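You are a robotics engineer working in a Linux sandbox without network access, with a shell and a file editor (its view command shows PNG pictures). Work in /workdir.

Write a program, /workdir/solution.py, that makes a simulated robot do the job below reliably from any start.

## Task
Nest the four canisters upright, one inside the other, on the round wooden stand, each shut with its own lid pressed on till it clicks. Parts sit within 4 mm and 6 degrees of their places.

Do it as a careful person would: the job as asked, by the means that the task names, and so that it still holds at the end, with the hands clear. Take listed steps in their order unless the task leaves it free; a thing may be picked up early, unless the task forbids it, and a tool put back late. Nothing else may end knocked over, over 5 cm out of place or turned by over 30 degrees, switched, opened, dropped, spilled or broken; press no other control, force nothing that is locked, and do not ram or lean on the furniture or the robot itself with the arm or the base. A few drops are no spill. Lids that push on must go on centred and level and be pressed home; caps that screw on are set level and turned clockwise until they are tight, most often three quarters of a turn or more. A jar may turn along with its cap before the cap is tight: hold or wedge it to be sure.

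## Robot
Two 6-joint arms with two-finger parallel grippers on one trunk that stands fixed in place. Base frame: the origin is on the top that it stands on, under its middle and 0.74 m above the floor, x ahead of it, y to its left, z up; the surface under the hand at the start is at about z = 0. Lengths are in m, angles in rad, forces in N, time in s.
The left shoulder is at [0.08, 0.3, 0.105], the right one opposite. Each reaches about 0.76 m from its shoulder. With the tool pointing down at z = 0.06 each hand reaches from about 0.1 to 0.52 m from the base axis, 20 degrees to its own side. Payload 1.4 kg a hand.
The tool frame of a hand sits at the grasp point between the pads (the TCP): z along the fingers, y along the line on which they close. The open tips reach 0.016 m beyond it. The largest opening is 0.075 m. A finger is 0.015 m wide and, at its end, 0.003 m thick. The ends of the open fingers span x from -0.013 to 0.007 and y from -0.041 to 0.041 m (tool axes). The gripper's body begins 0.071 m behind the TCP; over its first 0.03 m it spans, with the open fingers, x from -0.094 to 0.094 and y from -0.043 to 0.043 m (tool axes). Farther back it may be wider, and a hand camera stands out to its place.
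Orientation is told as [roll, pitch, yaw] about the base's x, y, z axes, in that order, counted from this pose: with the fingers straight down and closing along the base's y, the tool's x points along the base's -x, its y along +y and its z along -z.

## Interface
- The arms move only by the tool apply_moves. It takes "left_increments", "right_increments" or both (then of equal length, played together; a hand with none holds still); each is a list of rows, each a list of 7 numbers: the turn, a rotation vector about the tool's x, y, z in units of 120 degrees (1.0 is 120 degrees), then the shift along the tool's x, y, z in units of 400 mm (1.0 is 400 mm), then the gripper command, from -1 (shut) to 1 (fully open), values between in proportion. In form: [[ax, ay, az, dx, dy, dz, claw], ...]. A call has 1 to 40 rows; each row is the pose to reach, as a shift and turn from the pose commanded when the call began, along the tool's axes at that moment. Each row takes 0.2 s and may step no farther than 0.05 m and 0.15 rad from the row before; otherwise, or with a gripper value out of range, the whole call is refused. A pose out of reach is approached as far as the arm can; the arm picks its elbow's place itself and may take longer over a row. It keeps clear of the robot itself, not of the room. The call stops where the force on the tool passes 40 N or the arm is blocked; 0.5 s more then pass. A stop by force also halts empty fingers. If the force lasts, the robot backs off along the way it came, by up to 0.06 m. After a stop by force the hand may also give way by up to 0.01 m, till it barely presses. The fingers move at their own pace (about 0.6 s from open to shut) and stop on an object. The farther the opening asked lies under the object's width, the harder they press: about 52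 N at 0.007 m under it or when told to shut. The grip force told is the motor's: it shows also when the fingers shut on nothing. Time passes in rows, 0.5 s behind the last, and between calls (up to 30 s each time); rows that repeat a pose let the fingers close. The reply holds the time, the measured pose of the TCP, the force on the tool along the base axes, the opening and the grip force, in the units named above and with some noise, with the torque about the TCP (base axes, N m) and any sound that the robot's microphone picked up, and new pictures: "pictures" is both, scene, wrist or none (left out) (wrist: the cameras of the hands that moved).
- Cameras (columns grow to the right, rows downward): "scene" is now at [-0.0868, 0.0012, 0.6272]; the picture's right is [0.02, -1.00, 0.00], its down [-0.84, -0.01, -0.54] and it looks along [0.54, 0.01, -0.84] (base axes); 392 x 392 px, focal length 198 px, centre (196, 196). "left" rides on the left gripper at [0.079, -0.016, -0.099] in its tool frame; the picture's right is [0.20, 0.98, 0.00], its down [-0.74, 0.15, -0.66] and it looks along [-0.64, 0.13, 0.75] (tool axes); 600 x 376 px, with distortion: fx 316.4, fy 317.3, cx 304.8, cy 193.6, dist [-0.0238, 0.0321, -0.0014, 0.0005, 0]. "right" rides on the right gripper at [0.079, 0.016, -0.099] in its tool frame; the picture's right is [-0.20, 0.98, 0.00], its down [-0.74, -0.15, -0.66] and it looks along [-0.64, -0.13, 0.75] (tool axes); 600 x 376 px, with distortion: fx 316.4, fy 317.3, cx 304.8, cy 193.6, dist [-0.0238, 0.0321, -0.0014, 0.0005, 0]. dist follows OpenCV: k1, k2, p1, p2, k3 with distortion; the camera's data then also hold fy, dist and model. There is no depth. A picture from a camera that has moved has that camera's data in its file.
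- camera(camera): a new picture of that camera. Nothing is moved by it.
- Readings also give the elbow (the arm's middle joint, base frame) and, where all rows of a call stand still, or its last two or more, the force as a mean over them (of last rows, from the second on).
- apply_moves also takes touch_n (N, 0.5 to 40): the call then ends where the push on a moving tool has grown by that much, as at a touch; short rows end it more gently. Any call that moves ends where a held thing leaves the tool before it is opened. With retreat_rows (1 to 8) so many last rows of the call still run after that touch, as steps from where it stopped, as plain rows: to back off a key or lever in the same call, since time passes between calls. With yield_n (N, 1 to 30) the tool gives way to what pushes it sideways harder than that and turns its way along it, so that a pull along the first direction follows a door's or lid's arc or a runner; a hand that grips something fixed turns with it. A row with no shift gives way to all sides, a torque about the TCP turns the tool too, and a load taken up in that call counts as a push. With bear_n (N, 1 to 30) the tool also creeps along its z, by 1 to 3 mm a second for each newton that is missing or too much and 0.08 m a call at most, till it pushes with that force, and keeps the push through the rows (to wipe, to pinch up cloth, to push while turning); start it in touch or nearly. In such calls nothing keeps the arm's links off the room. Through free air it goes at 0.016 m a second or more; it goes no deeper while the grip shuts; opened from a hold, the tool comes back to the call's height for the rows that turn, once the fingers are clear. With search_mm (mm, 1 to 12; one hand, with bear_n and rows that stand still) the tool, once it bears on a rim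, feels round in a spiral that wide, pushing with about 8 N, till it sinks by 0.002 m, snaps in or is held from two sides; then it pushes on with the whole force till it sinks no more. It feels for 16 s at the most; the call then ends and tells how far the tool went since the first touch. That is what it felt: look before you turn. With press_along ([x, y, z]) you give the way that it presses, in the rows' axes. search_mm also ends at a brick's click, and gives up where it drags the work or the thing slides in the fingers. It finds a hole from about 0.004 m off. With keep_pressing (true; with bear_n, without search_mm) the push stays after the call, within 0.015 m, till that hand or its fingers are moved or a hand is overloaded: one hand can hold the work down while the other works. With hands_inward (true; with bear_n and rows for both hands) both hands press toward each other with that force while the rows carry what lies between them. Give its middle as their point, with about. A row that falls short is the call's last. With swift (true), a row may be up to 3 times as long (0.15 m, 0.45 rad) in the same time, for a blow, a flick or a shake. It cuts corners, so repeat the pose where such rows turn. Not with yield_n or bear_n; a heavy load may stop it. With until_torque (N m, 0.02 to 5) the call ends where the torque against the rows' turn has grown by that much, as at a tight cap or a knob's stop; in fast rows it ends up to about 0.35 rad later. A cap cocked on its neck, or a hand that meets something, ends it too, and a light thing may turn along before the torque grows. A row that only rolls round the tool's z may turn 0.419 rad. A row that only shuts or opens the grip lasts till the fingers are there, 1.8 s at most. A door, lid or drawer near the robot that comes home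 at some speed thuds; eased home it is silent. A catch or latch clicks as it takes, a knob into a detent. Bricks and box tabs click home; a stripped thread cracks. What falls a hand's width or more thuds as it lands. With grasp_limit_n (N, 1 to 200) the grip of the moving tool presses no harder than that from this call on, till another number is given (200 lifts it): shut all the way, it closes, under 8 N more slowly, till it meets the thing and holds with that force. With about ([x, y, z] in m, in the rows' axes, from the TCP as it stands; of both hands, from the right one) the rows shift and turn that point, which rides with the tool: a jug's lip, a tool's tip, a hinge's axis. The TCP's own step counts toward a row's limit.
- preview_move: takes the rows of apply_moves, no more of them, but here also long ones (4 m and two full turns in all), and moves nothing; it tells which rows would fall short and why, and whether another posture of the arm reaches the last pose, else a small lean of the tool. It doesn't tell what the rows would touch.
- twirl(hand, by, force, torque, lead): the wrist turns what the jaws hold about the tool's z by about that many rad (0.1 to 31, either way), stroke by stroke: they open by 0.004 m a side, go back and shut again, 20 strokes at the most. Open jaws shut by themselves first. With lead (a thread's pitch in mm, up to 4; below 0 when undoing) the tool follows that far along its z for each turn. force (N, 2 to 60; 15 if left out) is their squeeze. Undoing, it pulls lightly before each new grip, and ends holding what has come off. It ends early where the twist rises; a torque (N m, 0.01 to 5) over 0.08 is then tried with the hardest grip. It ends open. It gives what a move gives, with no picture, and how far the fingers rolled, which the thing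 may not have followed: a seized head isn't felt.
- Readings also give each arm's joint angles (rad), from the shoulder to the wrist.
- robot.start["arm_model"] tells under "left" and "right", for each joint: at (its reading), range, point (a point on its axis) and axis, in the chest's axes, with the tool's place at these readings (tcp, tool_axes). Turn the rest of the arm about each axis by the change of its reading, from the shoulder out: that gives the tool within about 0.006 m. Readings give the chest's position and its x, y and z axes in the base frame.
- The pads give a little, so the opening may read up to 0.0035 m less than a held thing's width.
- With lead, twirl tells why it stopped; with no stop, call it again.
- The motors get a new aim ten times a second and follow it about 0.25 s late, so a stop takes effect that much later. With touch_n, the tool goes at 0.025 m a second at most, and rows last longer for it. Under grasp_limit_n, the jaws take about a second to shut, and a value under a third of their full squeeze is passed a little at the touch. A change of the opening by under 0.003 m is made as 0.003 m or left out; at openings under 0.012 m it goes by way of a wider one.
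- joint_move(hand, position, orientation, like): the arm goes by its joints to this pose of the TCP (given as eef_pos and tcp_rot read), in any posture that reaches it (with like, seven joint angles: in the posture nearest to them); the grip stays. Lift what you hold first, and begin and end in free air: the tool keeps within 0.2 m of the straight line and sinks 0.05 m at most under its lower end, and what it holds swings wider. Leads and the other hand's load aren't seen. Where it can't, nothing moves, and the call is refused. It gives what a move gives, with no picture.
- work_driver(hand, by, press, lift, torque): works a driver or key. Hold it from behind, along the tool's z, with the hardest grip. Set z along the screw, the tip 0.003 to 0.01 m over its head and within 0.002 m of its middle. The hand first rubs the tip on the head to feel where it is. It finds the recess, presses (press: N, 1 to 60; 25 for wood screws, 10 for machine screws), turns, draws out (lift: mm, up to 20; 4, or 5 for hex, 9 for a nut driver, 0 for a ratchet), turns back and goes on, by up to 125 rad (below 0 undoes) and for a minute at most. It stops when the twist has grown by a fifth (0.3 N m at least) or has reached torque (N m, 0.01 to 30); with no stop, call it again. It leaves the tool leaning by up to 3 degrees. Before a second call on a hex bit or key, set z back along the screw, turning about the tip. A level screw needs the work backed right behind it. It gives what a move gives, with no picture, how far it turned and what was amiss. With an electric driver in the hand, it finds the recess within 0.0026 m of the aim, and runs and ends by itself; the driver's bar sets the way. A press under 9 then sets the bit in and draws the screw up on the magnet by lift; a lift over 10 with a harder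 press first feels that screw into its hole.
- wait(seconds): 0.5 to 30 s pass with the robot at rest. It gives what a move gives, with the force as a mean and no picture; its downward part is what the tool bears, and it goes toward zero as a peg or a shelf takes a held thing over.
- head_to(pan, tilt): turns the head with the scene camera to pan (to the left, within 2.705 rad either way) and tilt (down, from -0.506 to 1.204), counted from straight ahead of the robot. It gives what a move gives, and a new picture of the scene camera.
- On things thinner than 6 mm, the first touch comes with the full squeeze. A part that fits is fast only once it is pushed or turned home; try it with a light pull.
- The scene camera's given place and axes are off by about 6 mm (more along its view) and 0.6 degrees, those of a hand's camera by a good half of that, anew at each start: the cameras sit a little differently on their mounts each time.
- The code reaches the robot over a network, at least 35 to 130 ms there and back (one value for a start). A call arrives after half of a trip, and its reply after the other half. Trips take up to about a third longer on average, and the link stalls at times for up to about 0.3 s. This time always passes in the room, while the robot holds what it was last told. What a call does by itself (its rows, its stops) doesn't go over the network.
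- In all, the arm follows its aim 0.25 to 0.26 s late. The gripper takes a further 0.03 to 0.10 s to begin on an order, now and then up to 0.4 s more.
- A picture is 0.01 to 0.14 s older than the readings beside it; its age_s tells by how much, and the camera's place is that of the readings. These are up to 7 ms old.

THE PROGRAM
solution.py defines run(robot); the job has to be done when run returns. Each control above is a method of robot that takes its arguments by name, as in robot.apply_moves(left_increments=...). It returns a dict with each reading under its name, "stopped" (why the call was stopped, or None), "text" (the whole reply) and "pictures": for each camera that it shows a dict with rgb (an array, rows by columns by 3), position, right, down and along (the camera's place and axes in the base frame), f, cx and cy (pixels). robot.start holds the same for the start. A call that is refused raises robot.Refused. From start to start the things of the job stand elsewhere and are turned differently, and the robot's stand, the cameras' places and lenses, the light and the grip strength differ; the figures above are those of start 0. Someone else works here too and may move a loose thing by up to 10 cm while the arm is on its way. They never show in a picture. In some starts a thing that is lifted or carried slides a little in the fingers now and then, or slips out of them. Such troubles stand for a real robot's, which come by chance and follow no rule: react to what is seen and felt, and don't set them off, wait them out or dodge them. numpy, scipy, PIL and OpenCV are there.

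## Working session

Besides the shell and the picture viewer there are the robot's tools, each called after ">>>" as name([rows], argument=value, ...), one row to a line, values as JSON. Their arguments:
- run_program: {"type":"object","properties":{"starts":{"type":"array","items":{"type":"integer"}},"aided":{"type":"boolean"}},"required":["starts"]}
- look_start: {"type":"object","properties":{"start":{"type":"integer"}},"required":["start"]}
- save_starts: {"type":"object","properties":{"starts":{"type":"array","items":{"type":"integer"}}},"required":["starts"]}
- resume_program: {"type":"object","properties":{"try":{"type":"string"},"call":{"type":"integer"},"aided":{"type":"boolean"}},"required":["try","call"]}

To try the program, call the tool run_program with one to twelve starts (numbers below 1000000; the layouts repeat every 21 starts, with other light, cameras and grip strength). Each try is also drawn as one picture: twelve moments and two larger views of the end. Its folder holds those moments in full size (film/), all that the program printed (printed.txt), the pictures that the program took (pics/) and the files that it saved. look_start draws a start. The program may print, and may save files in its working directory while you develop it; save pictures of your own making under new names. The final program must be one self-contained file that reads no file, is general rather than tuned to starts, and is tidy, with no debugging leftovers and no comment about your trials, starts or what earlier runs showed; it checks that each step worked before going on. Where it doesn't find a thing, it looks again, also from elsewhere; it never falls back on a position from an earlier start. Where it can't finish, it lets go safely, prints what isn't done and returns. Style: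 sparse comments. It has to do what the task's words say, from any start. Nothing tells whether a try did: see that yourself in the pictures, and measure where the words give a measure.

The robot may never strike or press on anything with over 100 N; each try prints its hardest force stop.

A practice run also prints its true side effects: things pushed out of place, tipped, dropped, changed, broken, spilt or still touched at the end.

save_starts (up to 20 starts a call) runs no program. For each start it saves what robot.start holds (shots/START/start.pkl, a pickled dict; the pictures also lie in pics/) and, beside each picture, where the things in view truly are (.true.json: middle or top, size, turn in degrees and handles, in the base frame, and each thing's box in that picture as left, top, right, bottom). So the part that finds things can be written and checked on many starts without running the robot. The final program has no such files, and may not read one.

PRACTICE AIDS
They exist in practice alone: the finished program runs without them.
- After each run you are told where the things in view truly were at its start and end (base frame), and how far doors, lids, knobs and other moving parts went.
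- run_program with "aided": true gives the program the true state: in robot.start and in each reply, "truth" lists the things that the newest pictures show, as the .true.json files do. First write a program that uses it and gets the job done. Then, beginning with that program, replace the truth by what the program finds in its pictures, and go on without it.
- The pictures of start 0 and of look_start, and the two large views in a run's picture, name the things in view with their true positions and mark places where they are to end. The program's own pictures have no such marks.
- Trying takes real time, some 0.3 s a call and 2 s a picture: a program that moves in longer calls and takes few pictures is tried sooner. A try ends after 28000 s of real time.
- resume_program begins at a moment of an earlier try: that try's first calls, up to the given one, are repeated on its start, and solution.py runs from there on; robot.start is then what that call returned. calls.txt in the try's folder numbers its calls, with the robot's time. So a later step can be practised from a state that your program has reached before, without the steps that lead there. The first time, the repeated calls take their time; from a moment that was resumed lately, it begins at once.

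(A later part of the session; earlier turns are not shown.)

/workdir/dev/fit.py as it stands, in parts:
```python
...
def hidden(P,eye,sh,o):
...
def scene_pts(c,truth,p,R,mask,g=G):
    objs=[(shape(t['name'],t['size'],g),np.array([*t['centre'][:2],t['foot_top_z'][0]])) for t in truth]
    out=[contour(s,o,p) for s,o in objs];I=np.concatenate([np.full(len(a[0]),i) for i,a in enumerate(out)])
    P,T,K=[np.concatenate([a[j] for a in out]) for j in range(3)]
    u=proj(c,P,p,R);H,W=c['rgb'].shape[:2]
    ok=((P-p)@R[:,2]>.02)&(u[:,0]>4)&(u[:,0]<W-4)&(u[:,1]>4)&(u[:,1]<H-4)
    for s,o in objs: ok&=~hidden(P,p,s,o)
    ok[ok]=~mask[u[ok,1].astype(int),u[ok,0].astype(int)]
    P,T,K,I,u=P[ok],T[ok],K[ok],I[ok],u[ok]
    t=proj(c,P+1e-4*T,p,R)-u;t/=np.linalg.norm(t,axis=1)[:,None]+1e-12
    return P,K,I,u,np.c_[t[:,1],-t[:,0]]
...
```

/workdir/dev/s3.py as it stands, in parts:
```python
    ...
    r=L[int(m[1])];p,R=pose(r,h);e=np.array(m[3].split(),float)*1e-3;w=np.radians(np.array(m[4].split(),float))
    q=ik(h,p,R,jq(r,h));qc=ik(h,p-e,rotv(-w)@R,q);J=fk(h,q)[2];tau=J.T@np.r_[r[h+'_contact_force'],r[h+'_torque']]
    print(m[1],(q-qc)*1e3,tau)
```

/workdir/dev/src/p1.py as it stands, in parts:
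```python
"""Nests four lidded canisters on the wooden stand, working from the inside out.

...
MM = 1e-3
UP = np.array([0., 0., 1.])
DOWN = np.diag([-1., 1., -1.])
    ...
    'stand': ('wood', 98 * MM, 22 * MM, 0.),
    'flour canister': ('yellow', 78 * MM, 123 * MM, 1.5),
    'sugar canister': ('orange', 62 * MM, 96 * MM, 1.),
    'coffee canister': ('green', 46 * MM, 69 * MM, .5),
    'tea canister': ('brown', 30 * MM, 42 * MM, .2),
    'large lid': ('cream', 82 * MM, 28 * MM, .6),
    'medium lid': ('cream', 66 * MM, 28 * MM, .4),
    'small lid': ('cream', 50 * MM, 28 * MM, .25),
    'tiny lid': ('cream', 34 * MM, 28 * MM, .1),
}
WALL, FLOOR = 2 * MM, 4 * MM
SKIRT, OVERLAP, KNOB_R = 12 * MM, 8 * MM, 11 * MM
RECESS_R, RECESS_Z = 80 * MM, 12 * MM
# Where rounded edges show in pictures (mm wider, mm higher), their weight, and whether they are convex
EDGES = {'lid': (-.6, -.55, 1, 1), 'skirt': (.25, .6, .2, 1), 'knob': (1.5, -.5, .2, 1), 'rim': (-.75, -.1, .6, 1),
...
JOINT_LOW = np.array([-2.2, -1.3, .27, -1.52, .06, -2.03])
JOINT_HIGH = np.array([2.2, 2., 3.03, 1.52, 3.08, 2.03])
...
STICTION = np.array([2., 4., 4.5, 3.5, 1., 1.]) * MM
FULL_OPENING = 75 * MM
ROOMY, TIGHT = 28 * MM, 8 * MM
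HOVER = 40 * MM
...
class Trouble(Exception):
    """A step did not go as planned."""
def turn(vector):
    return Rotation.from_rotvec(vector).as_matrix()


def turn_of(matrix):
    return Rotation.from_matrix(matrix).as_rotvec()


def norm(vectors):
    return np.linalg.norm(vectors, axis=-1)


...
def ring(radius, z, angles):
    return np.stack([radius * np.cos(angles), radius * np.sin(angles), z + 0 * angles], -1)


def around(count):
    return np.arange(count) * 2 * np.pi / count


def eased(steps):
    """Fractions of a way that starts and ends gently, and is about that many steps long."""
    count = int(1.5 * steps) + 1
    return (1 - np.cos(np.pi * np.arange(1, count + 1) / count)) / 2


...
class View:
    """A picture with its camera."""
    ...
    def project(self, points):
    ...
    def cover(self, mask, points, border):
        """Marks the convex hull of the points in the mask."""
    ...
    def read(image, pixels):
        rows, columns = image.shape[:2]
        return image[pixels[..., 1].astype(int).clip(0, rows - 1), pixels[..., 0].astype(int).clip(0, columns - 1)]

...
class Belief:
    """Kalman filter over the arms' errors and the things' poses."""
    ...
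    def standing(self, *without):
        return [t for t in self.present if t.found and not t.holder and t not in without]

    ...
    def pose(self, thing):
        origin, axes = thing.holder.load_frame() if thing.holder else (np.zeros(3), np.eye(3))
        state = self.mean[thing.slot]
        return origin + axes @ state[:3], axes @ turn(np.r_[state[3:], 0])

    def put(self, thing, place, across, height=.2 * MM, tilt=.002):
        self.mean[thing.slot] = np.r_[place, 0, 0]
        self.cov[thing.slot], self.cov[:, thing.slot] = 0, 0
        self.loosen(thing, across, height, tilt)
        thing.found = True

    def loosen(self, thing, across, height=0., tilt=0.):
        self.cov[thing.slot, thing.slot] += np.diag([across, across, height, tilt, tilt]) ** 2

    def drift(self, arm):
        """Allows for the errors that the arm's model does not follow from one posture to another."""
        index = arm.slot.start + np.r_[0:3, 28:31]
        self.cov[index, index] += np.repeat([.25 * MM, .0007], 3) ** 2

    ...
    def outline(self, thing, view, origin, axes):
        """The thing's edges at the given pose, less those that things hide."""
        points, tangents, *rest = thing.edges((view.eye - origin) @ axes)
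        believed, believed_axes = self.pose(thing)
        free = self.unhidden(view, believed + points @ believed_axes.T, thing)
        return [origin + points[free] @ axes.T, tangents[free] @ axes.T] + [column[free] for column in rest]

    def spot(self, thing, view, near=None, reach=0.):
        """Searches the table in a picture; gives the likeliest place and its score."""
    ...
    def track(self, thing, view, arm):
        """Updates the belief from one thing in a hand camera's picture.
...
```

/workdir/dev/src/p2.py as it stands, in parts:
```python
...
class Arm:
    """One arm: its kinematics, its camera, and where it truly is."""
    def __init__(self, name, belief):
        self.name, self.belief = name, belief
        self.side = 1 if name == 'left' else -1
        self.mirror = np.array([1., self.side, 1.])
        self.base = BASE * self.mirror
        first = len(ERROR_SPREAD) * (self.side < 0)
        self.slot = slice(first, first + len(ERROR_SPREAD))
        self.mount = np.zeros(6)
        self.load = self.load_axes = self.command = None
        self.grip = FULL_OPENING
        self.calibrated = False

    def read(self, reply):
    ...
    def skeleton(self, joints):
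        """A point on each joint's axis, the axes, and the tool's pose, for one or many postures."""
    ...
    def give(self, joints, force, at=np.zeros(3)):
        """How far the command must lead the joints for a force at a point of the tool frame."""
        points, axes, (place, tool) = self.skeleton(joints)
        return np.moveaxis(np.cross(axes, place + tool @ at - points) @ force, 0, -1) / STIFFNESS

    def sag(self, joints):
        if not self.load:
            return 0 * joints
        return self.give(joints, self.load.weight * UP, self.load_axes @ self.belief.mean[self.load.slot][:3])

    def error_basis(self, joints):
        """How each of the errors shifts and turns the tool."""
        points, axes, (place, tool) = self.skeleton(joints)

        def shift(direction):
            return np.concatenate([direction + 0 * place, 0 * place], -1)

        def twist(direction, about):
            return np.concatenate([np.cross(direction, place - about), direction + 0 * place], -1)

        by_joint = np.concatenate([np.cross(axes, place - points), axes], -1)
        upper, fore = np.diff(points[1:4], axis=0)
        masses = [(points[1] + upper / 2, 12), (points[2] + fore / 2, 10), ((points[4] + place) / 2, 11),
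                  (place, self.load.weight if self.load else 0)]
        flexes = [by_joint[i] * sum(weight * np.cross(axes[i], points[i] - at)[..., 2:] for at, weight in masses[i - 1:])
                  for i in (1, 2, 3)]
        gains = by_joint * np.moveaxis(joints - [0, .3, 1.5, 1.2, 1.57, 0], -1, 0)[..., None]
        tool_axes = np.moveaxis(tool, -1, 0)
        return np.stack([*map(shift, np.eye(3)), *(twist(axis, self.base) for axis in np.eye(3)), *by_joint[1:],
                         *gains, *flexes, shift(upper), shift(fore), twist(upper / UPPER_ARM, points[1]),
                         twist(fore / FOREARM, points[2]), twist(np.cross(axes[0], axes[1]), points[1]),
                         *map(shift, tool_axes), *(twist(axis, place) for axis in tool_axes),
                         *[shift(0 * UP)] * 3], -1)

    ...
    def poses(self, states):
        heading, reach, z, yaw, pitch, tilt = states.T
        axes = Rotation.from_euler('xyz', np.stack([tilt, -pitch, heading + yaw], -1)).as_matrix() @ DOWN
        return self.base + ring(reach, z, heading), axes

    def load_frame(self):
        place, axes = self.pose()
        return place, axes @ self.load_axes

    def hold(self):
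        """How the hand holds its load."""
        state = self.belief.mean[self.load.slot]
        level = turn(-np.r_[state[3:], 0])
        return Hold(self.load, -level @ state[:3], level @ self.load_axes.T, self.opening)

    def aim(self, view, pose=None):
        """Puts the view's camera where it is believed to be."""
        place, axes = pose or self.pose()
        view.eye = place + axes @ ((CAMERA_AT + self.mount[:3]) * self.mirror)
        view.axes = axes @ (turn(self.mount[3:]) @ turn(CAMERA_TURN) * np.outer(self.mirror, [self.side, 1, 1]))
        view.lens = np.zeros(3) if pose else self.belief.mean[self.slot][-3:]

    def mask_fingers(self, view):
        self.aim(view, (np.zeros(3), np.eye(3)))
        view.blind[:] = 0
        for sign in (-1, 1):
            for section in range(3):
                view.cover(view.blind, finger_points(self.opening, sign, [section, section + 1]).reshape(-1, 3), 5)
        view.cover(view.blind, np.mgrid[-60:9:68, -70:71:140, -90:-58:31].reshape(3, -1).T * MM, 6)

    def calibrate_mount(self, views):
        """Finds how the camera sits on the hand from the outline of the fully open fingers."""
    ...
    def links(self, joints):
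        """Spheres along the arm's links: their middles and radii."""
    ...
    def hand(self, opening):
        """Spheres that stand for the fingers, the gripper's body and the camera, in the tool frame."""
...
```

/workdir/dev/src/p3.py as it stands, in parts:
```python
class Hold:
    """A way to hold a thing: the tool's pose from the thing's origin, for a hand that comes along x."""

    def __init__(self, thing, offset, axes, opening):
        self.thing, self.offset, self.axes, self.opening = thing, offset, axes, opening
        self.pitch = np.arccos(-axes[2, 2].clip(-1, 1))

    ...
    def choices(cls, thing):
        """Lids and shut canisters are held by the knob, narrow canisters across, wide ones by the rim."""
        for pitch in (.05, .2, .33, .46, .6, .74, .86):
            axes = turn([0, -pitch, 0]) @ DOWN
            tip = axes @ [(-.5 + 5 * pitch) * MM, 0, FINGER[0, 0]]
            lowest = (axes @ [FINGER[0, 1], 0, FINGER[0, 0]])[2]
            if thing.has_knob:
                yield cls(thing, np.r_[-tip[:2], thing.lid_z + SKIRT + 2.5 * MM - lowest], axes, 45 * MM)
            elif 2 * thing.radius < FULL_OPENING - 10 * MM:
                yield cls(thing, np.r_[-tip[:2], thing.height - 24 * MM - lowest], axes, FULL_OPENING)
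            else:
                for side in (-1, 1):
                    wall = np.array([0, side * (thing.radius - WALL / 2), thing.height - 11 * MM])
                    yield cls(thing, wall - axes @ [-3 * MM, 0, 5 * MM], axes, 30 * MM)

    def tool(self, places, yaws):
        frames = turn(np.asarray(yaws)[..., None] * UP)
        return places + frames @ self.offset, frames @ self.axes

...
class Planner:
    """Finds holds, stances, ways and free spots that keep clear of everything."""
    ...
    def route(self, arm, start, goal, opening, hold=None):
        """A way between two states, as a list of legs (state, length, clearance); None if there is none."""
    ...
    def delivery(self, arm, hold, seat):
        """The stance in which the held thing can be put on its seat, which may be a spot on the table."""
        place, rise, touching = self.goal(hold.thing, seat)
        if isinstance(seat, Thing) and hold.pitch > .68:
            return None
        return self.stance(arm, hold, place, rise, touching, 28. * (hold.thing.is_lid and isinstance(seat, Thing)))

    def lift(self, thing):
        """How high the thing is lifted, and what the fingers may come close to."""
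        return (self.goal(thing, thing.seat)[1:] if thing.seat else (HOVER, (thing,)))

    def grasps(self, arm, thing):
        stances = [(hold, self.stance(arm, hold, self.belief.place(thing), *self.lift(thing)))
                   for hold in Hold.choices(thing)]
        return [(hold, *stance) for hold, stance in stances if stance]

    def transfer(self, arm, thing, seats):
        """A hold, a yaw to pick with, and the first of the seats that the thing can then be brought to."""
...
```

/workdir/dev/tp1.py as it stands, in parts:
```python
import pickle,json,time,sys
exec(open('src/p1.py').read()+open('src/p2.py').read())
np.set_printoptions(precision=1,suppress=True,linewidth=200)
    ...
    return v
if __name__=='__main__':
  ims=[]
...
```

```bash
cd /workdir/dev && cat > src/p4.py <<'EOF'
class Driver:
    """Moves the arms and takes pictures."""

    def __init__(self, robot):
        self.robot = robot
        self.belief = Belief()
        self.planner = Planner(self.belief)
        self.arms = [Arm(name, self.belief) for name in ('left', 'right')]
        self.take(robot.start)

    def take(self, reply):
        self.reply = reply
        for arm in self.arms:
            arm.read(reply)
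        return reply

    def send(self, arm, postures, **options):
        path = np.vstack([arm.command, postures])
        places, axes = arm.skeleton(path)[2]
        steps = np.maximum(norm(np.diff(places, axis=0)) / .04, norm(turn_of(axes[1:] @ axes[:-1].swapaxes(1, 2))) / .12)
        path = np.vstack([np.linspace(a, b, int(count) + 2)[1:] for a, b, count in zip(path, path[1:], steps)])
        path = path.clip(JOINT_LOW, JOINT_HIGH)
        for part in np.array_split(path, (len(path) + 39) // 40):
            (origin, frame), (places, axes) = arm.skeleton(arm.command)[2], arm.skeleton(part)[2]
            rows = np.c_[turn_of(frame.T @ axes) / (2 * np.pi / 3), (places - origin) @ frame / .4,
                         np.full(len(part), 2 * arm.grip / FULL_OPENING - 1)]
            reply = self.take(self.robot.apply_moves(**{arm.name + '_increments': rows.tolist()}, **options))
            arm.command = part[-1]
            if reply['stopped']:
                arm.command, arm.in_step = arm.joints, False
                raise Trouble(reply['stopped'])
        return reply

    def get_in_step(self, arm):
        """Makes the commanded pose known; the hand has to be in free air."""
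        place, axes = arm.skeleton(arm.joints)[2]
        arm.command = arm.joints
        self.take(self.robot.joint_move(hand=arm.name, position=place.tolist(),
                                        orientation=Rotation.from_matrix(axes @ DOWN).as_euler('xyz').tolist()))
        arm.in_step = True

    def drive(self, arm, places, axes, afresh=False):
        """Takes the tool through true poses, leading each joint by what friction and the load hold back."""
        wanted = arm.posture(places, axes)[0]
        lead = arm.lag().clip(-STICTION, STICTION) if afresh else arm.lag()
        postures = []
        for step, posture in zip(np.diff(np.vstack([arm.joints, wanted]), axis=0), wanted + arm.sag(wanted)):
            lead = np.select([step > 4e-4, step < -4e-4], [np.maximum(lead, STICTION), np.minimum(lead, -STICTION)], lead)
            postures.append(posture + lead)
        self.send(arm, postures)
        if (abs(arm.lag()) > BLOCKED).any():
            self.send(arm, [arm.joints])
            raise Trouble('the hand is held up')

    def settle(self, arm, place, axes, tolerance=.5 * MM):
        """Goes straight to a true pose, and corrects until the tool is there."""
        for _ in range(7):
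            here, now = arm.pose()
            shift, twist = place - here, turn_of(axes @ now.T)
            miss = norm(shift) + .06 * norm(twist)
            if miss < tolerance:
                return
            parts = eased(miss / (12 * MM))[:, None]
            self.drive(arm, here + parts * shift, turn(parts * twist) @ now)
        if miss > 3 * MM + tolerance:
            raise Trouble('the hand does not get there')

    def travel(self, arm, goal):
        state = arm.state(*arm.pose())
        legs = self.planner.route(arm, state, goal, arm.opening, arm.load and arm.hold())
        if not legs:
            raise Trouble('no free way')
        states = []
        for via, length, clearance in legs:
            step = np.clip(clearance, 10 * MM, 22 * MM if arm.load else 35 * MM)
            states += [*(state + eased(length / step)[:, None] * (via - state)), via]
            state = via
        self.drive(arm, *arm.poses(np.array(states)), afresh=True)
        self.belief.drift(arm)
        arm.parked = False

    def bear_down(self, arm, force):
        """Lets the hand rest where it is and push straight down."""
        return self.send(arm, [arm.joints + arm.give(arm.joints, -force * UP)] * 2)

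    def set_grip(self, arm, opening):
        if opening != arm.grip:
            arm.grip = opening
            self.send(arm, [arm.command])

    def mask_arms(self, view, arms):
        for arm in arms:
            for middle, radius in zip(*arm.links(arm.joints)):
                depth = (middle - view.eye) @ view.axes[:, 2]
                if depth > radius:
                    cv2.circle(view.blind, view.project(middle).round().astype(int).tolist(),
                               int((radius + 15 * MM) * view.picture['f'] / depth), 1, -1)
            place, axes = arm.pose()
            view.cover(view.blind, place + arm.hand(arm.opening)[0] @ axes.T, 4)

    def head_view(self, reply):
        view = View(self.take(reply)['pictures']['scene'])
        self.mask_arms(view, self.arms)
        return view

    def snapshot(self, arm):
        return self.send(arm, [arm.command], pictures='wrist')

    def hand_view(self, arm, reply):
        view = View(self.take(reply)['pictures'][arm.name])
        arm.mask_fingers(view)
        arm.aim(view)
        self.mask_arms(view, [other for other in self.arms if other is not arm])
        return view


class Worker(Driver):
    """Finds the things and does the job."""

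    def __init__(self, robot):
        super().__init__(robot)
        self.things = self.belief.things
        self.main = self.table = None

    # Finding things

    def survey(self):
        views = [self.head_view(self.robot.start)]
        for arm in self.arms:
            arm.command = arm.joints
            state = arm.state(*arm.pose())
            self.drive(arm, *arm.poses(state + eased(5)[:, None] * (arm.lookout(state[0], .34, .22) - state)))
            self.get_in_step(arm)
            self.park(arm)
        self.search(views + self.head_views())
        self.find_all()
        footprints = [self.belief.place(thing) + ring(thing.radius, 0, around(16)) for thing in self.belief.present]
        self.table = ConvexHull(np.vstack(footprints + [arm.base for arm in self.arms])[:, :2]).equations
        self.main = self.nearest_arm(self.things['stand'])

    def head_views(self):
        return [self.head_view(self.robot.head_to(pan=pan, tilt=.9)) for pan in (-.5, .5)]

    def nearest_arm(self, thing):
        return min(self.arms, key=lambda arm: arm.reach(self.belief.place(thing)))

    def search(self, views):
        """Gives the things that are not found their likeliest places in the views, the surest first."""
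        finds = {}
        while True:
            for thing in self.belief.present:
                if not thing.found and thing not in finds:
                    finds[thing] = max((self.belief.spot(thing, view) for view in views), key=lambda find: find[1])
            best = max(finds, key=lambda thing: finds[thing][1] + .3 * (not thing.is_lid), default=None)
            if not best:
                return
            place, score = finds[best]
            if score > .25:
                self.belief.put(best, place, 15 * MM)
            finds = {thing: find for thing, find in finds.items() if norm(find[0] - place) > thing.width + best.width}
            if not best.found:
                return

    def observe(self, arm, view, reach=.65):
        """Tracks what the view shows, nearest first; tells for each thing whether it was seen, missed or hidden."""
        things = [thing for thing in self.belief.present if thing.found]
        distances = {thing: norm(self.belief.place(thing) - view.eye) for thing in things}
        return {thing: self.belief.track(thing, view, arm) if distances[thing] < reach else None
                for thing in sorted(things, key=lambda thing: (not thing.holder, distances[thing]))}

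    def look(self, arm, *needed):
        """Updates the belief from a new picture, and tells whether all the needed things showed in it."""
        seen = self.observe(arm, self.hand_view(arm, self.snapshot(arm)), .45)
        for thing in needed:
            if seen[thing] is False:
                self.lose(thing)
                raise Trouble(f'the {thing.name} is not where it was')
        return all(seen[thing] for thing in needed)

    def lose(self, thing):
        if not thing.confirmed:
            thing.not_at.append(self.belief.place(thing))
        if thing.holder:
            thing.holder.load = None
        thing.found = thing.confirmed = False
        thing.holder = thing.seat = None

    def sweep(self, arm):
        """Looks over the arm's side of the table, which also shows how its camera and its readings are off."""
        self.set_grip(arm, FULL_OPENING)
        replies = []
        for reach, z, headings in ((.21, .19, (1.15, .6, .05, -.5, -1.)), (.36, .21, (-.8, -.3, .2, .7))):
            for heading in headings:
                self.travel(arm, arm.lookout(heading * arm.side, reach, z))
                replies.append(self.snapshot(arm))
        arm.calibrate_mount([View(reply['pictures'][arm.name]) for reply in replies])
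        arm.calibrated = True
        results = [self.observe(arm, self.hand_view(arm, reply)) for reply in replies]
        for thing in results[0]:
            if not thing.confirmed and any(result[thing] is False for result in results):
                self.lose(thing)
        if not all(thing.found for thing in self.belief.present):
            self.search([self.hand_view(arm, reply) for reply in replies])

    def inspect(self, thing):
        arm = self.nearest_arm(thing)
        self.use(arm)
        for aside in (0, .3, -.3):
            if thing.confirmed or not thing.found:
                return
            place = self.belief.place(thing)
            self.travel(arm, arm.lookout(arm.heading(place) + aside, np.clip(.7 * arm.reach(place) - .02, .19, .48), .2))
            if self.observe(arm, self.hand_view(arm, self.snapshot(arm)))[thing] is False:
                break
        if not thing.confirmed:
            self.lose(thing)

    def find_all(self):
        for attempt in range(6):
            for thing in self.belief.standing():
                if thing.found and not thing.confirmed:
                    self.inspect(thing)
            if all(thing.confirmed for thing in self.belief.present):
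                return
            if attempt % 3 == 2:
                for arm in self.arms:
                    self.use(arm)
                    self.sweep(arm)
            elif not all(thing.found for thing in self.belief.present):
                for arm in self.arms:
                    self.park(arm)
                self.search(self.head_views())
        raise Trouble('cannot find the ' + ', '.join(t.name for t in self.belief.present if not t.confirmed))

    # Handling things

    def park(self, arm):
        if not arm.parked:
            self.travel(arm, arm.lookout(1.65 * arm.side, .22, .21))
            arm.parked = True

    def use(self, arm):
        for other in self.arms:
            if other is not arm:
                self.park(other)
        if not arm.calibrated:
            self.sweep(arm)

    def pick(self, arm, hold, yaw):
        thing = hold.thing
        rise = self.planner.lift(thing)[0]
        start = self.belief.place(thing)

        def above(height):
            return hold.tool(self.belief.place(thing) + height * UP, yaw)

        self.set_grip(arm, hold.opening)
        self.travel(arm, arm.state(*above(rise)))
        self.belief.loosen(thing, .5 * MM)
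        for height in (rise, 5 * MM):
            if not self.look(arm, thing) and height == rise:
                thing.confirmed = False
                raise Trouble(f'the {thing.name} does not show')
            if norm(self.belief.place(thing) - start) > 12 * MM:
                raise Trouble(f'the {thing.name} has moved')
            self.settle(arm, *above(height), 3 * MM)
            self.settle(arm, *above(5 * MM if height == rise else 0), MM if height == rise else .7 * MM)
        self.set_grip(arm, 0.)
        if not hold.width - 5 * MM < arm.opening < hold.width + 5 * MM:
            self.set_grip(arm, hold.opening)
            self.belief.loosen(thing, 5 * MM)
            raise Trouble(f'the grip on the {thing.name} failed')
        place, axes = arm.pose()
        frame = turn(yaw * UP)
        offset = (self.belief.place(thing) - place) @ frame
        arm.load, arm.load_axes, thing.holder, thing.seat = thing, axes.T @ frame, arm, None
        self.belief.put(thing, offset, 1.5 * MM, .7 * MM, .012)
        self.settle(arm, place + rise * UP, axes, 6 * MM)
        self.look(arm, thing)

    def hover(self, arm, seat, yaw, offset, tolerance):
        place = self.planner.goal(arm.load, seat)[0]
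        self.settle(arm, *arm.hold().tool(place + offset, yaw), tolerance)

    def peek(self, arm, seat, yaw):
        """Holds the load to each side of the seat in turn, so that the seat shows; tells whether it did."""
        place, rise, _ = self.planner.goal(arm.load, seat)
        seen = False
        for side in (1, -1):
            offsets = rise * UP + np.linspace(0, side * .8 * seat.radius, 6)[:, None] * turn(yaw * UP)[:, 1]
            hold = arm.hold()
            free = self.planner.clearance(arm, *hold.tool(place + offsets, np.full(6, yaw)), arm.opening, hold) > 1.5 * TIGHT
            self.hover(arm, seat, yaw, offsets[max(np.cumprod(free).sum() - 1, 0)], 6 * MM)
            seen |= self.look(arm, arm.load, seat)
        return seen

    def touch_down(self, arm, seat, yaw, height):
        """Lowers the load from that height until something holds it up; gives the height at which it rests."""
        self.hover(arm, seat, yaw, height * UP, .4 * MM)
        goal = self.planner.goal(arm.load, seat)[0]
        for wanted in np.arange(height - 2 * MM, -10 * MM, -2 * MM):
            place, axes = arm.hold().tool(goal + wanted * UP, yaw)
            self.drive(arm, place[None], axes[None])
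            height = self.belief.place(arm.load)[2] - goal[2]
            if height > wanted + 3 * MM:
                break
        return height

    def press(self, arm):
        for force in (4, 8, 12, 16, 20, 24, 28, 32):
            if self.bear_down(arm, force).get('heard'):
                return True
        return False

    def release(self, arm, opening):
        thing = arm.load
        self.bear_down(arm, 1.)
        place = self.belief.place(thing)
        self.set_grip(arm, opening)
        arm.load = thing.holder = None
        return place

    def deliver(self, arm, seat):
        """Puts the load on its seat, which is a thing or a spot on the table."""
        thing, on_table = arm.load, not isinstance(seat, Thing)
        stance = self.planner.delivery(arm, arm.hold(), seat)
        if not stance:
            raise Trouble(f'no room to put the {thing.name} down')
        yaw = stance[0]
        goal, rise, _ = self.planner.goal(thing, seat)
        self.travel(arm, arm.state(*arm.hold().tool(goal + rise * UP, yaw)))
        self.belief.loosen(thing, .3 * MM, .3 * MM, .003)
        if on_table:
            self.look(arm, thing)
        else:
            self.belief.loosen(seat, .5 * MM)
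            if not self.peek(arm, seat, yaw):
                raise Trouble(f'the {seat.name} does not show')
        self.hover(arm, seat, yaw, rise * UP, 2 * MM)
        nested = not (on_table or thing.is_lid or seat.is_stand)
        if nested:
            self.hover(arm, seat, yaw, 8 * MM * UP, 1.5 * MM)
            self.look(arm, thing, seat)
        height = self.touch_down(arm, seat, yaw, 4 * MM if on_table or nested else rise - 16 * MM)
        shut = thing.is_lid and not on_table
        if shut and not self.press(arm):
            self.bear_down(arm, 1.)
            self.hover(arm, seat, yaw, rise * UP, 6 * MM)
            self.belief.loosen(seat, 2 * MM)
            self.belief.loosen(thing, MM, MM, .03)
            raise Trouble(f'the {thing.name} did not click')
        place = self.release(arm, next(Hold.choices(thing)).opening)
        if shut:
            seat.lid, seat.weight = thing, seat.weight + thing.weight
            for inner in [thing] + [other for other in self.belief.present if other.seat is seat]:
                seat.weight += inner.weight * (inner is not thing)
                self.belief.present.remove(inner)
            self.belief.loosen(seat, 1.5 * MM)
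            thing = seat
        else:
            thing.seat = None if on_table else seat
            self.belief.put(thing, np.r_[place[:2], goal[2]], 2 * MM, .3 * MM)
        place, axes = arm.pose()
        self.settle(arm, place + max(rise, HOVER) * UP, axes, 6 * MM)
        self.look(arm, thing)

    def carry(self, arm, thing, seats):
        """Brings the thing to the first of the seats that the arm can bring it to; tells whether there was one."""
        plan = self.planner.transfer(arm, thing, seats)
        if plan:
            ready = arm.calibrated
            self.use(arm)
            if ready:
                self.pick(arm, *plan[:2])
                self.deliver(arm, plan[2])
        return bool(plan)

    def blocker(self, place, test, spared):
        """The thing nearest to the place without which the test would succeed."""
        try:
            for thing in sorted(self.belief.standing(*spared), key=lambda t: norm(self.belief.place(t) - place) - t.width):
                self.planner.ignored = thing
                if not thing.is_stand and not thing.seat and test():
                    return thing
        finally:
            self.planner.ignored = None

    def relocate(self, thing, shunned=None, spared=()):
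        """Moves the thing, or else one that is in its way, to a free spot; tells whether it could."""
        for inner in self.belief.standing():
            if inner.seat is thing:
                return self.relocate(inner, shunned, spared + (thing,))
        arms = sorted(self.arms, key=lambda arm: arm is not self.main)
        if any(self.carry(arm, thing, self.planner.spots(thing, self.main, arm, self.table, shunned)) for arm in arms):
            return True
        place = self.belief.place(thing)
        blocker = self.blocker(place, lambda: any(self.planner.grasps(arm, thing) for arm in arms), spared + (thing,))
        return bool(blocker) and self.relocate(blocker, place, spared + (thing,))

    def advance(self, thing, seat):
        """Puts the thing on its seat, or does one move that helps toward that."""
        main, planner = self.main, self.planner
        for arm in self.arms:
            if arm.load:
                fits = arm is main and arm.load is thing and planner.delivery(arm, arm.hold(), seat)
                spots = [seat] if fits else planner.spots(arm.load, main, arm, self.table)
                return self.deliver(arm, next((s for s in spots if planner.delivery(arm, arm.hold(), s)), spots[0]))

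        def reachable():
            return any(planner.delivery(main, hold, seat) for hold in Hold.choices(thing))

        place = self.belief.place(seat)
        movable = not seat.is_stand and not seat.seat
        if movable and not .19 < main.reach(place) < .52 and self.relocate(seat):
            return
        if self.carry(main, thing, [seat]):
            return
        if reachable():
            moved = self.relocate(thing)
        else:
            blocker = self.blocker(place, reachable, (thing, seat))
            moved = (blocker and self.relocate(blocker, place)) or (movable and self.relocate(seat))
        if not moved:
            raise Trouble(f'no way to bring the {thing.name} to the {seat.name}')

    def undone(self):
        steps = [(self.things[thing], self.things[seat]) for thing, seat in STEPS]
        return [(thing, seat) for thing, seat in steps if thing.seat is not seat and seat.lid is not thing]

    def work(self):
        self.survey()
        for _ in range(30):
            if not self.undone():
                break
            self.advance(*self.undone()[0])
        for arm in self.arms:
            self.park(arm)


def run(robot):
    Worker(robot).work()
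EOF
python3 - <<'EOF'
s=open('src/p1.py').read()
s=s.replace("WALL, FLOOR = ","""STEPS = [('tiny lid', 'tea canister'), ('tea canister', 'coffee canister'), ('small lid', 'coffee canister'),
         ('coffee canister', 'sugar canister'), ('medium lid', 'sugar canister'), ('flour canister', 'stand'),
         ('sugar canister', 'flour canister'), ('large lid', 'flour canister')]
WALL, FLOOR = """)
s=s.replace("FULL_OPENING = 75 * MM\n","BLOCKED = np.array([.04, .05, .05, .09, .09, .09])\nFULL_OPENING = 75 * MM\n")
open('src/p1.py','w').write(s)
s=open('src/p2.py').read()
s=s.replace("        self.calibrated = False\n","        self.calibrated = self.parked = self.in_step = False\n")
s=s.replace('''    def error_basis(''','''    def lag(self):
        return self.command - self.joints - self.sag(self.joints)

    def error_basis(''')
s=s.replace('''    def load_frame(''','''    def lookout(self, heading, reach, z):
        """The state at this place whose tool points down most steeply."""
        states = np.array([[heading, reach, z, 0, pitch, 0] for pitch in np.arange(.1, .9, .03)])
        return states[np.argmax(self.posture(*self.poses(states), 1)[1] > .07)]

    def load_frame(''')
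s=s.replace("Hold(self.load, -level @ state[:3], level @ self.load_axes.T, self.opening)","Hold(self.load, -level @ state[:3], level @ self.load_axes.T, self.opening, self.opening)")
open('src/p2.py','w').write(s)
s=open('src/p3.py').read()
s=s.replace("""offset, axes, opening):
        self.thing, self.offset, self.axes, self.opening = thing, offset, axes, opening""","""offset, axes, opening, width):
        self.thing, self.offset, self.axes, self.opening, self.width = thing, offset, axes, opening, width""")
s=s.replace("axes, 45 * MM)","axes, 45 * MM, 2 * KNOB_R)").replace("axes, FULL_OPENING)","axes, FULL_OPENING, 2 * thing.radius)").replace("axes, 30 * MM)","axes, 30 * MM, WALL + 2 * MM)")
open('src/p3.py','w').write(s)
EOF
cat > harness.py <<'EOF'
"""Development wrapper: records calls, prints belief against truth."""
import pickle,time,sys,traceback
SRC=''.join(open(f'/workdir/dev/src/p{i}.py').read() for i in (1,2,3,4))
open('/workdir/dev/all.py','w').write(SRC)
G={};exec(compile(SRC,'/workdir/dev/all.py','exec'),G);globals().update({k:v for k,v in G.items() if not k.startswith('__')})
np.set_printoptions(precision=1,suppress=True,linewidth=200)
KEY={'wooden':'stand','flour':'flour canister','sugar':'sugar canister','coffee':'coffee canister','tea':'tea canister','large':'large lid','medium':'medium lid','small':'small lid','tiny':'tiny lid'}
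class Rec:
    def __init__(s,robot):
        s.r=robot;s.start=robot.start;s.Refused=robot.Refused;s.log=[('start',{},robot.start)];s.T={};s.upd(robot.start);s.pics=0
    def upd(s,r):
        for t in r.get('truth',[]):
            k=t['name'].split()[0]
            if k in KEY: s.T[KEY[k]]=t
    def __getattr__(s,n):
        def f(**k):
            r=getattr(s.r,n)(**k);s.log.append((n,k,r));s.upd(r);s.pics+=len(r.get('pictures') or ())
            if r.get('stopped') or r.get('heard'): say('   !',r.get('stopped'),r.get('heard'))
            return r
        return f
    def save(s):
        L=[]
        for n,k,r in s.log:
            r=dict(r);r.pop('text',None)
            r['pictures']={c:dict(p,rgb=cv2.imencode('.png',p['rgb'])[1]) for c,p in (r.get('pictures') or {}).items()}
            L.append((n,k,r))
        pickle.dump(L,open('log.pkl','wb'))
REC=[None];OUT=[]
def say(*a): OUT.append('%3d '%(len(REC[0].log)-1)+' '.join(map(str,a)))
def short(x):
    if isinstance(x,(Thing,Arm)): return x.name.replace(' canister','')
    if isinstance(x,Hold): return '%s p%.2f y%.0f'%(short(x.thing),x.pitch,x.offset[1]*1e3)
    if isinstance(x,np.ndarray): return str((x*1e3).round(1))
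    if isinstance(x,float): return '%.3f'%x
    if isinstance(x,(list,tuple)): return '[%d]'%len(x)
    return str(x)
def wrap(cls,name,after=None,before=True):
    f=getattr(cls,name)
    def g(self,*a,**k):
        if before: say(name,*map(short,a))
        try: o=f(self,*a,**k)
        except Trouble as e:
            if not getattr(e,'told',0): say('   TROUBLE in',name,e);e.told=1
            raise
        if after: after(self,o,*a)
        return o
    setattr(cls,name,g)
def foot(n):
    t=REC[0].T[n];return np.array([*t['centre'][:2],t['foot_top_z'][0]])
def rel(w,a,b):
    T=REC[0].T
    if a.name in T and b.name in T:
        return 'true %s tilt %s'%(short(foot(a.name)-foot(b.name)),T[a.name]['tilt'])
    return ''
def after_observe(w,o,arm,view,*a):
    say('    see',' '.join('%s%s%s'%(t.name[:3],{True:'+',False:'-',None:'?'}[r],FITS.get(t.name,'')) for t,r in o.items() if r is not None or t.name in FITS));FITS.clear();BEST.clear()
FITS={};BEST={}
def after_fit(b,o,t,*a):
    if o and o[3]+.3*o[4]>BEST.get(t.name,-9):
        BEST[t.name]=o[3]+.3*o[4];FITS[t.name]='%d/%d/%.1f'%(o[3]*100,o[4]*100,norm(o[0][:3])*1e3)
def after_search(w,o,*a):
    say('    found',[(t.name[:3],int(norm((w.belief.place(t)-foot(t.name))[:2])*1e3) if t.name in REC[0].T else '') for t in w.belief.present if t.found and not t.confirmed])
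def after_touch(w,h,arm,seat,*a):
    g=w.planner.goal(arm.load,seat)[0]
    say('    rests at %.1f'%(h*1e3),'believed',short(w.belief.place(arm.load)-g),'held tilt',short(w.belief.mean[arm.load.slot][3:]))
def after_deliver(w,o,arm,seat):
    if isinstance(seat,Thing):
        t=seat.lid or [x for x in w.belief.present if x.seat is seat][0]
        say('    => ',rel(w,t,seat),'believed',short(w.belief.place(t)-w.belief.place(seat)) if not seat.lid else '')
def after_pick(w,o,arm,hold,yaw):
    say('    held',short(w.belief.mean[hold.thing.slot]),'planned',short(-hold.offset),'w %.1f'%(arm.opening*1e3),'lag',short(arm.lag()))
def instrument():
    for n in ('sweep','inspect','park','relocate','lose','advance'): wrap(Worker,n)
    wrap(Worker,'pick',after_pick);wrap(Worker,'deliver',after_deliver);wrap(Worker,'touch_down',after_touch,False);wrap(Worker,'search',after_search)
    wrap(Worker,'observe',after_observe,False);wrap(Belief,'fit',after_fit,False)
    wrap(Driver,'bear_down',lambda w,o,arm,f:say('    bear',f,'z %.1f'%(arm.pose()[0][2]*1e3),short(arm.pose()[0][:2]),o[arm.name+'_contact_force']),False)
def main(robot,job=None,tail=12):
    REC[0]=r=Rec(robot);t0=time.time();c0=time.process_time()
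    try: (job or G['run'])(r)
    except Exception: say(traceback.format_exc())
    say('calls',len(r.log),'pics',r.pics,'real %.0f cpu %.0f'%(time.time()-t0,time.process_time()-c0))
    r.save();open('notes.txt','w').write('\n'.join(OUT)+'\n')
    print('\n'.join([l for l in OUT if 'TROUBLE' in l or '=>' in l or ('!' in l and 'snap' not in l) or 'Traceback' in l or ' calls ' in l][-tail:]))
def load(path):
    L=pickle.load(open(path,'rb'))
    for n,k,r in L:
        for p in r['pictures'].values(): p['rgb']=cv2.imdecode(p['rgb'],1)
    return L
EOF
cat > mock.py <<'EOF'
"""Kinematic mock: perfect perception, teleporting things; tests the planner."""
from harness import *
import harness,json
class MockRobot:
    class Refused(Exception): pass
    def __init__(s,start): s.start=start
def layout(s):
    T={KEY[t['name'].split()[0]]:np.array(t['centre'])*[1,1,0] for t in json.load(open(f'/workdir/shots/{s}/pics/000_scene.true.json'))['things']}
    return T
class Mock(Worker):
    def __init__(s,seed,T):
        super().__init__(MockRobot(pickle.load(open(f'/workdir/shots/{seed%21}/start.pkl','rb'))));s.notes=[];s.T=T
    def survey(s):
        for n,p in s.T.items(): s.belief.put(s.things[n],p,.001);s.things[n].confirmed=True
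        for a in s.arms:
            a.joints=a.command=a.posture(*a.poses(a.lookout(1.65*a.side,.22,.21)[None]))[0][0];a.calibrated=a.parked=a.in_step=True
        footprints = [s.belief.place(thing) + ring(thing.radius, 0, around(16)) for thing in s.belief.present]
        s.table = ConvexHull(np.vstack(footprints + [arm.base for arm in s.arms])[:, :2]).equations
        s.main = s.nearest_arm(s.things['stand'])
    def drive(s,arm,places,axes,afresh=False):
        j,room=arm.posture(places,axes,1)
        if room.min()<-.005: s.notes.append('ROOM%.3f'%room.min())
        arm.joints=arm.command=j[-1]
    def bear_down(s,arm,f): return {'heard':'snap'}
    def set_grip(s,arm,o): arm.grip=o;arm.opening=o if o else s.w
    def look(s,*a): return True
    def check_scene(s): pass
    def touch_down(s,arm,seat,yaw,h): s.hover(arm,seat,yaw,0*UP,.001);return 0
    def pick(s,arm,hold,yaw):
        s.w=hold.width;s.notes.append('%s:%s/%.2f'%(arm.name[0],hold.thing.name[:3],hold.pitch));super().pick(arm,hold,yaw)
    def deliver(s,arm,seat):
        if not isinstance(seat,Thing): s.notes[-1]+='>(%.2f,%.2f)'%tuple(seat[:2])
        super().deliver(arm,seat)
if __name__=='__main__':
    for s in map(int,sys.argv[1:]):
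        w=Mock(s,layout(s%21));t0=time.time()
        try: w.work()
        except Trouble as e: w.notes.append('TROUBLE '+str(e))
        print(s,'OK ' if not w.undone() else 'FAIL',' '.join(w.notes),'%.0fs'%(time.time()-t0),flush=True)
EOF
timeout 570 python3 mock.py 0 1 2 3 4 5 6 7 8 9 10
```

```text
0 FAIL l:tin/0.05>(0.30,-0.02) r:tin/0.20 l:cof/0.05>(0.30,-0.02) r:tea/0.20 r:sma/0.60 r:cof/0.33 r:med/0.20 r:flo/0.33 TROUBLE no way to bring the sugar canister to the flour canister 5s
1 FAIL l:tea/0.46>(0.30,0.60) l:tin/0.46 l:cof/0.86>(0.18,-0.08) l:tea/0.20 l:sma/0.05 ROOM-0.009 l:sug/0.74>(0.24,0.56) l:cof/0.33 l:med/0.05 l:flo/0.60 l:sug/0.46 l:lar/0.46 TROUBLE no free way 14s
2 OK  l:tin/0.20>(0.14,0.08) r:tin/0.05 r:cof/0.60>(0.14,0.08) r:tea/0.20 r:sma/0.20 r:cof/0.33 r:med/0.33 r:flo/0.20 r:sug/0.20>(0.22,0.00) r:sug/0.20>(0.20,0.06) r:sug/0.20>(0.24,0.02) r:sug/0.20>(0.20,0.06) r:sug/0.60 r:lar/0.86>(0.24,0.04) r:lar/0.33 14s
3 FAIL l:tin/0.74>(0.14,-0.08) l:tin/0.05 ROOM-0.018 l:tea/0.20>(0.32,0.56) l:tea/0.20>(0.36,0.62) l:tea/0.20>(0.32,0.56) l:tea/0.20>(0.36,0.62) l:tea/0.20>(0.32,0.56) l:tea/0.33 TROUBLE no free way 32s
4 FAIL r:tea/0.74>(0.50,-0.32) r:tin/0.60 r:tea/0.60 r:sma/0.74>(0.52,-0.32) r:sma/0.60 r:cof/0.60 r:med/0.60 r:flo/0.20 r:sug/0.60 TROUBLE no free way 7s
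5 FAIL r:tin/0.86>(0.32,0.00) r:tin/0.20 r:cof/0.74>(0.32,0.02) r:tea/0.20 r:sma/0.46 r:cof/0.20 r:med/0.05 r:flo/0.20 r:sug/0.60 TROUBLE no way to bring the large lid to the flour canister 6s
6 FAIL r:tin/0.74>(0.14,0.08) r:tin/0.05 r:tea/0.33 r:sma/0.33 r:cof/0.33 r:med/0.05 r:flo/0.20 r:sug/0.46 TROUBLE no free way 8s
7 OK  l:tin/0.33>(0.28,0.02) r:tin/0.20 r:cof/0.74>(0.24,0.04) r:tea/0.20 r:sma/0.74>(0.30,-0.60) r:sma/0.05 r:cof/0.20 r:med/0.46 r:flo/0.20 r:sug/0.05>(0.26,-0.08) r:sug/0.60 r:lar/0.20 12s
8 FAIL l:tin/0.20>(0.14,-0.08) l:tin/0.05>(0.42,0.06) l:tin/0.05>(0.14,-0.08) l:tin/0.05>(0.42,0.06) l:tin/0.05>(0.14,-0.08) l:tin/0.05>(0.42,0.06) l:tin/0.05>(0.14,-0.08) l:tin/0.05>(0.42,0.06) l:tin/0.05>(0.14,-0.08) l:tin/0.05>(0.42,0.06) l:tin/0.05>(0.14,-0.08) l:tin/0.05>(0.42,0.06) l:tin/0.05>(0.14,-0.08) l:tin/0.05>(0.42,0.06) l:tin/0.05>(0.14,-0.08) l:tin/0.05>(0.42,0.06) l:tin/0.05>(0.14,-0.08) l:tin/0.05>(0.42,0.06) l:tin/0.05>(0.14,-0.08) l:tin/0.05>(0.42,0.06) l:tin/0.05>(0.14,-0.08) l:tin/0.05>(0.42,0.06) l:tin/0.05>(0.14,-0.08) l:tin/0.05>(0.42,0.06) l:tin/0.05>(0.14,-0.08) l:tin/0.05>(0.42,0.06) l:tin/0.05>(0.14,-0.08) l:tin/0.05>(0.42,0.06) l:tin/0.05>(0.14,-0.08) l:tin/0.05>(0.42,0.06) 132s
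9 FAIL r:tea/0.74 TROUBLE no free way 2s
10 FAIL l:tin/0.05>(0.20,0.06) r:tin/0.05 r:tea/0.46 TROUBLE no way to bring the small lid to the coffee canister 2s
```

```bash
cd /workdir && cat > solution.py <<'EOF'
import sys; sys.path.insert(0,'/workdir/dev')
import harness
harness.instrument()
def run(robot):
    harness.main(robot)
EOF
```

```text
(no output)
```

>>> run_program(starts=[7], aided=true)

```text
start 7: the program ran to its end; ended at 136 s after 65 calls; force stops 0; side effects: nest tea lid is still touched; picture: runs/009_start7/film.png
truly, at the start (base frame, m): wooden stand middle [0.425, -0.25, 0.011], turned 90.0 degrees; flour canister middle [0.218, -0.404, 0.062], turned 102.0 degrees; sugar canister middle [0.242, -0.145, 0.048], turned 88.0 degrees; coffee canister middle [0.364, 0.207, 0.035], turned 118.0 degrees; tea canister middle [0.305, -0.649, 0.021], turned -40.0 degrees; large canister lid middle [0.449, -0.003, 0.014], turned -5.0 degrees; medium canister lid middle [0.541, -0.441, 0.014], turned 9.0 degrees; small canister lid middle [0.582, -0.613, 0.014], turned 137.0 degrees; tiny canister lid middle [0.545, 0.163, 0.014], turned -14.0 degrees
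truly, at the end (base frame, m): wooden stand middle [0.425, -0.25, 0.011], turned 90.0 degrees; flour canister middle [0.218, -0.404, 0.062], turned 102.0 degrees; sugar canister middle [0.242, -0.145, 0.048], turned 88.0 degrees; coffee canister middle [0.364, 0.207, 0.035], turned 118.0 degrees; tea canister middle [0.305, -0.649, 0.021], turned -40.0 degrees; large canister lid middle [0.449, -0.003, 0.014], turned -5.0 degrees; medium canister lid middle [0.541, -0.441, 0.014], turned 9.0 degrees; tiny canister lid middle [0.544, 0.164, 0.056], turned -14.0 degrees
/workdir/dev/all.py:165: RuntimeWarning: divide by zero encountered in scalar divide
  angle = np.arctan2(eye[1], eye[0]) + sign * np.arccos(min(self.radius / norm(eye[:2]), 1))
 65    TROUBLE in pick the tiny lid is not where it was
 65 Traceback (most recent call last):
  File "/workdir/dev/harness.py", line 79, in main
    try: (job or G['run'])(r)
         ~~~~~~~~~~~~~~~~~^^^
  File "/workdir/dev/all.py", line 1341, in run
    Worker(robot).work()
    ~~~~~~~~~~~~~~~~~~^^
  File "/workdir/dev/all.py", line 1335, in work
    self.advance(*self.undone()[0])
    ~~~~~~~~~~~~^^^^^^^^^^^^^^^^^^^
  File "/workdir/dev/harness.py", line 41, in g
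    try: o=f(self,*a,**k)
           ~^^^^^^^^^^^^^
  File "/workdir/dev/all.py", line 1319, in advance
    moved = self.relocate(thing)
  File "/workdir/dev/harness.py", line 41, in g
    try: o=f(self,*a,**k)
           ~^^^^^^^^^^^^^
  File "/workdir/dev/all.py", line 1294, in relocate
    if any(self.carry(arm, thing, self.planner.spots(thing, self.main, arm, self.table, shunned)) for arm in arms):
       ~~~^^^^^^^^^^^^^^^^^^^^^^^^^^^^^^^^^^^^^^^^^^^^^^^^^^^^^^^^^^^^^^^^^^^^^^^^^^^^^^^^^^^^^^^^^^^^^^^^^^^^^^^^
  File "/workdir/dev/all.py", line 1294, in <genexpr>
    if any(self.carry(arm, thing, self.planner.spots(thing, self.main, arm, self.table, shunned)) for arm in arms):
           ~~~~~~~~~~^^^^^^^^^^^^^^^^^^^^^^^^^^^^^^^^^^^^^^^^^^^^^^^^^^^^^^^^^^^^^^^^^^^^^^^^^^^^
  File "/workdir/dev/all.py", line 1274, in carry
    self.pick(arm, *plan[:2])
    ~~~~~~~~~^^^^^^^^^^^^^^^^
  File "/workdir/dev/harness.py", line 41, in g
    try: o=f(self,*a,**k)
           ~^^^^^^^^^^^^^
  File "/workdir/dev/all.py", line 1179, in pick
    self.look(arm, thing)
    ~~~~~~~~~^^^^^^^^^^^^
  File "/workdir/dev/all.py", line 1077, in look
    raise Trouble(f'the {thing.name} is not where it was')
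Trouble: the tiny lid is not where it was

 65 calls 66 pics 24 real 116 cpu 15
```

```bash
cd /workdir && grep -v '^ *File\|^ *[~^]' runs/009_start7/notes.txt | cut -c1-200 | head -50; ls runs/009_start7 runs/009_start7/pics | head -50; wc -l dev/all.py
```

```text
  2 park left
  5 park right
  8 search [3]
  8     found [('sta', 12), ('flo', 14), ('sug', 6), ('cof', 10), ('tea', 41), ('lar', 10), ('med', 27), ('sma', 31), ('tin', 694)]
  8 inspect stand
  8 park left
  8 sweep right
 26     see flo+48/74/20.5 sma+57/85/19.5
 26     see flo+63/92/8.7 sta+52/52/11.0 med+49/86/19.6 sma+56/91/6.2
 26     see flo+58/88/4.2 sta+59/55/2.6 tea+42/55/28.2 med+56/92/1.1 lar+55/85/9.1
 26     see sug+57/92/15.2 sta+59/67/1.6 lar+57/89/2.1 med+57/92/0.6 cof+53/74/7.7
 26     see sug+52/85/1.1 sta+62/70/1.2 lar+54/85/1.3 cof+49/72/3.8
 26     see sta+60/71/1.4 lar+58/92/2.0 cof+57/78/2.0
 26     see sta+58/82/1.1 lar+57/92/1.7 med+52/86/0.8
 26     see sta+57/79/1.5 med+60/94/1.1 sma+56/88/1.3
 26     see tea+57/82/3.3 med+62/92/2.8 sma+54/87/1.3
 26 inspect tiny lid
 26 park right
 27 sweep left
 45     see 
 45     see 
 45     see cof+56/82/13.6 lar+44/75/8.9
 45     see cof+59/84/2.6 lar+54/90/5.5 sta+59/64/3.6
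 45     see cof+61/70/2.4 sug+75/58/1.8 lar+61/89/1.1 sta+65/80/2.2
 45     see lar+63/95/2.9 sug+64/76/2.1 sta+65/68/1.4
 45     see lar+56/91/2.1
 45     see tin-19/0/2.7
 45     see tin-21/8/11.6
 45 lose tiny lid
 45 search [9]
 45     found [('tin', 10)]
 47     see cof+65/85/4.2 tin+64/91/4.1 lar+58/92/1.4
 47 advance tiny lid tea
 47 relocate tiny lid
 47 park right
 47 pick left tiny lid p0.33 y-0 -0.621
 50     see tin+51/75/2.6 lar+49/69/1.7
 55     see tin+44/41/1.2 lar+52/64/1.5
 65     see tin-48/-9/0.4 lar+52/70/1.6
 65 lose tiny lid
 65    TROUBLE in pick the tiny lid is not where it was
 65 Traceback (most recent call last):
    try: (job or G['run'])(r)
    Worker(robot).work()
    self.advance(*self.undone()[0])
    try: o=f(self,*a,**k)
    moved = self.relocate(thing)
    try: o=f(self,*a,**k)
    if any(self.carry(arm, thing, self.planner.spots(thing, self.main, arm, self.table, shunned)) for arm in arms):
    if any(self.carry(arm, thing, self.planner.spots(thing, self.main, arm, self.table, shunned)) for arm in arms):
runs/009_start7:
calls.txt
film
film.png
log.pkl
notes.txt
pics
printed.txt
solution.py

runs/009_start7/pics:
000_left.json
000_left.png
000_right.json
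000_right.png
000_scene.json
000_scene.png
009_scene.json
009_scene.png
010_scene.json
010_scene.png
013_right.json
013_right.png
016_right.json
016_right.png
019_right.json
019_right.png
022_right.json
022_right.png
024_right.json
024_right.png
027_right.json
027_right.png
030_right.json
030_right.png
033_right.json
033_right.png
036_right.json
036_right.png
040_left.json
040_left.png
043_left.json
043_left.png
045_left.json
045_left.png
048_left.json
048_left.png
050_left.json
050_left.png
053_left.json
1341 dev/all.py
```

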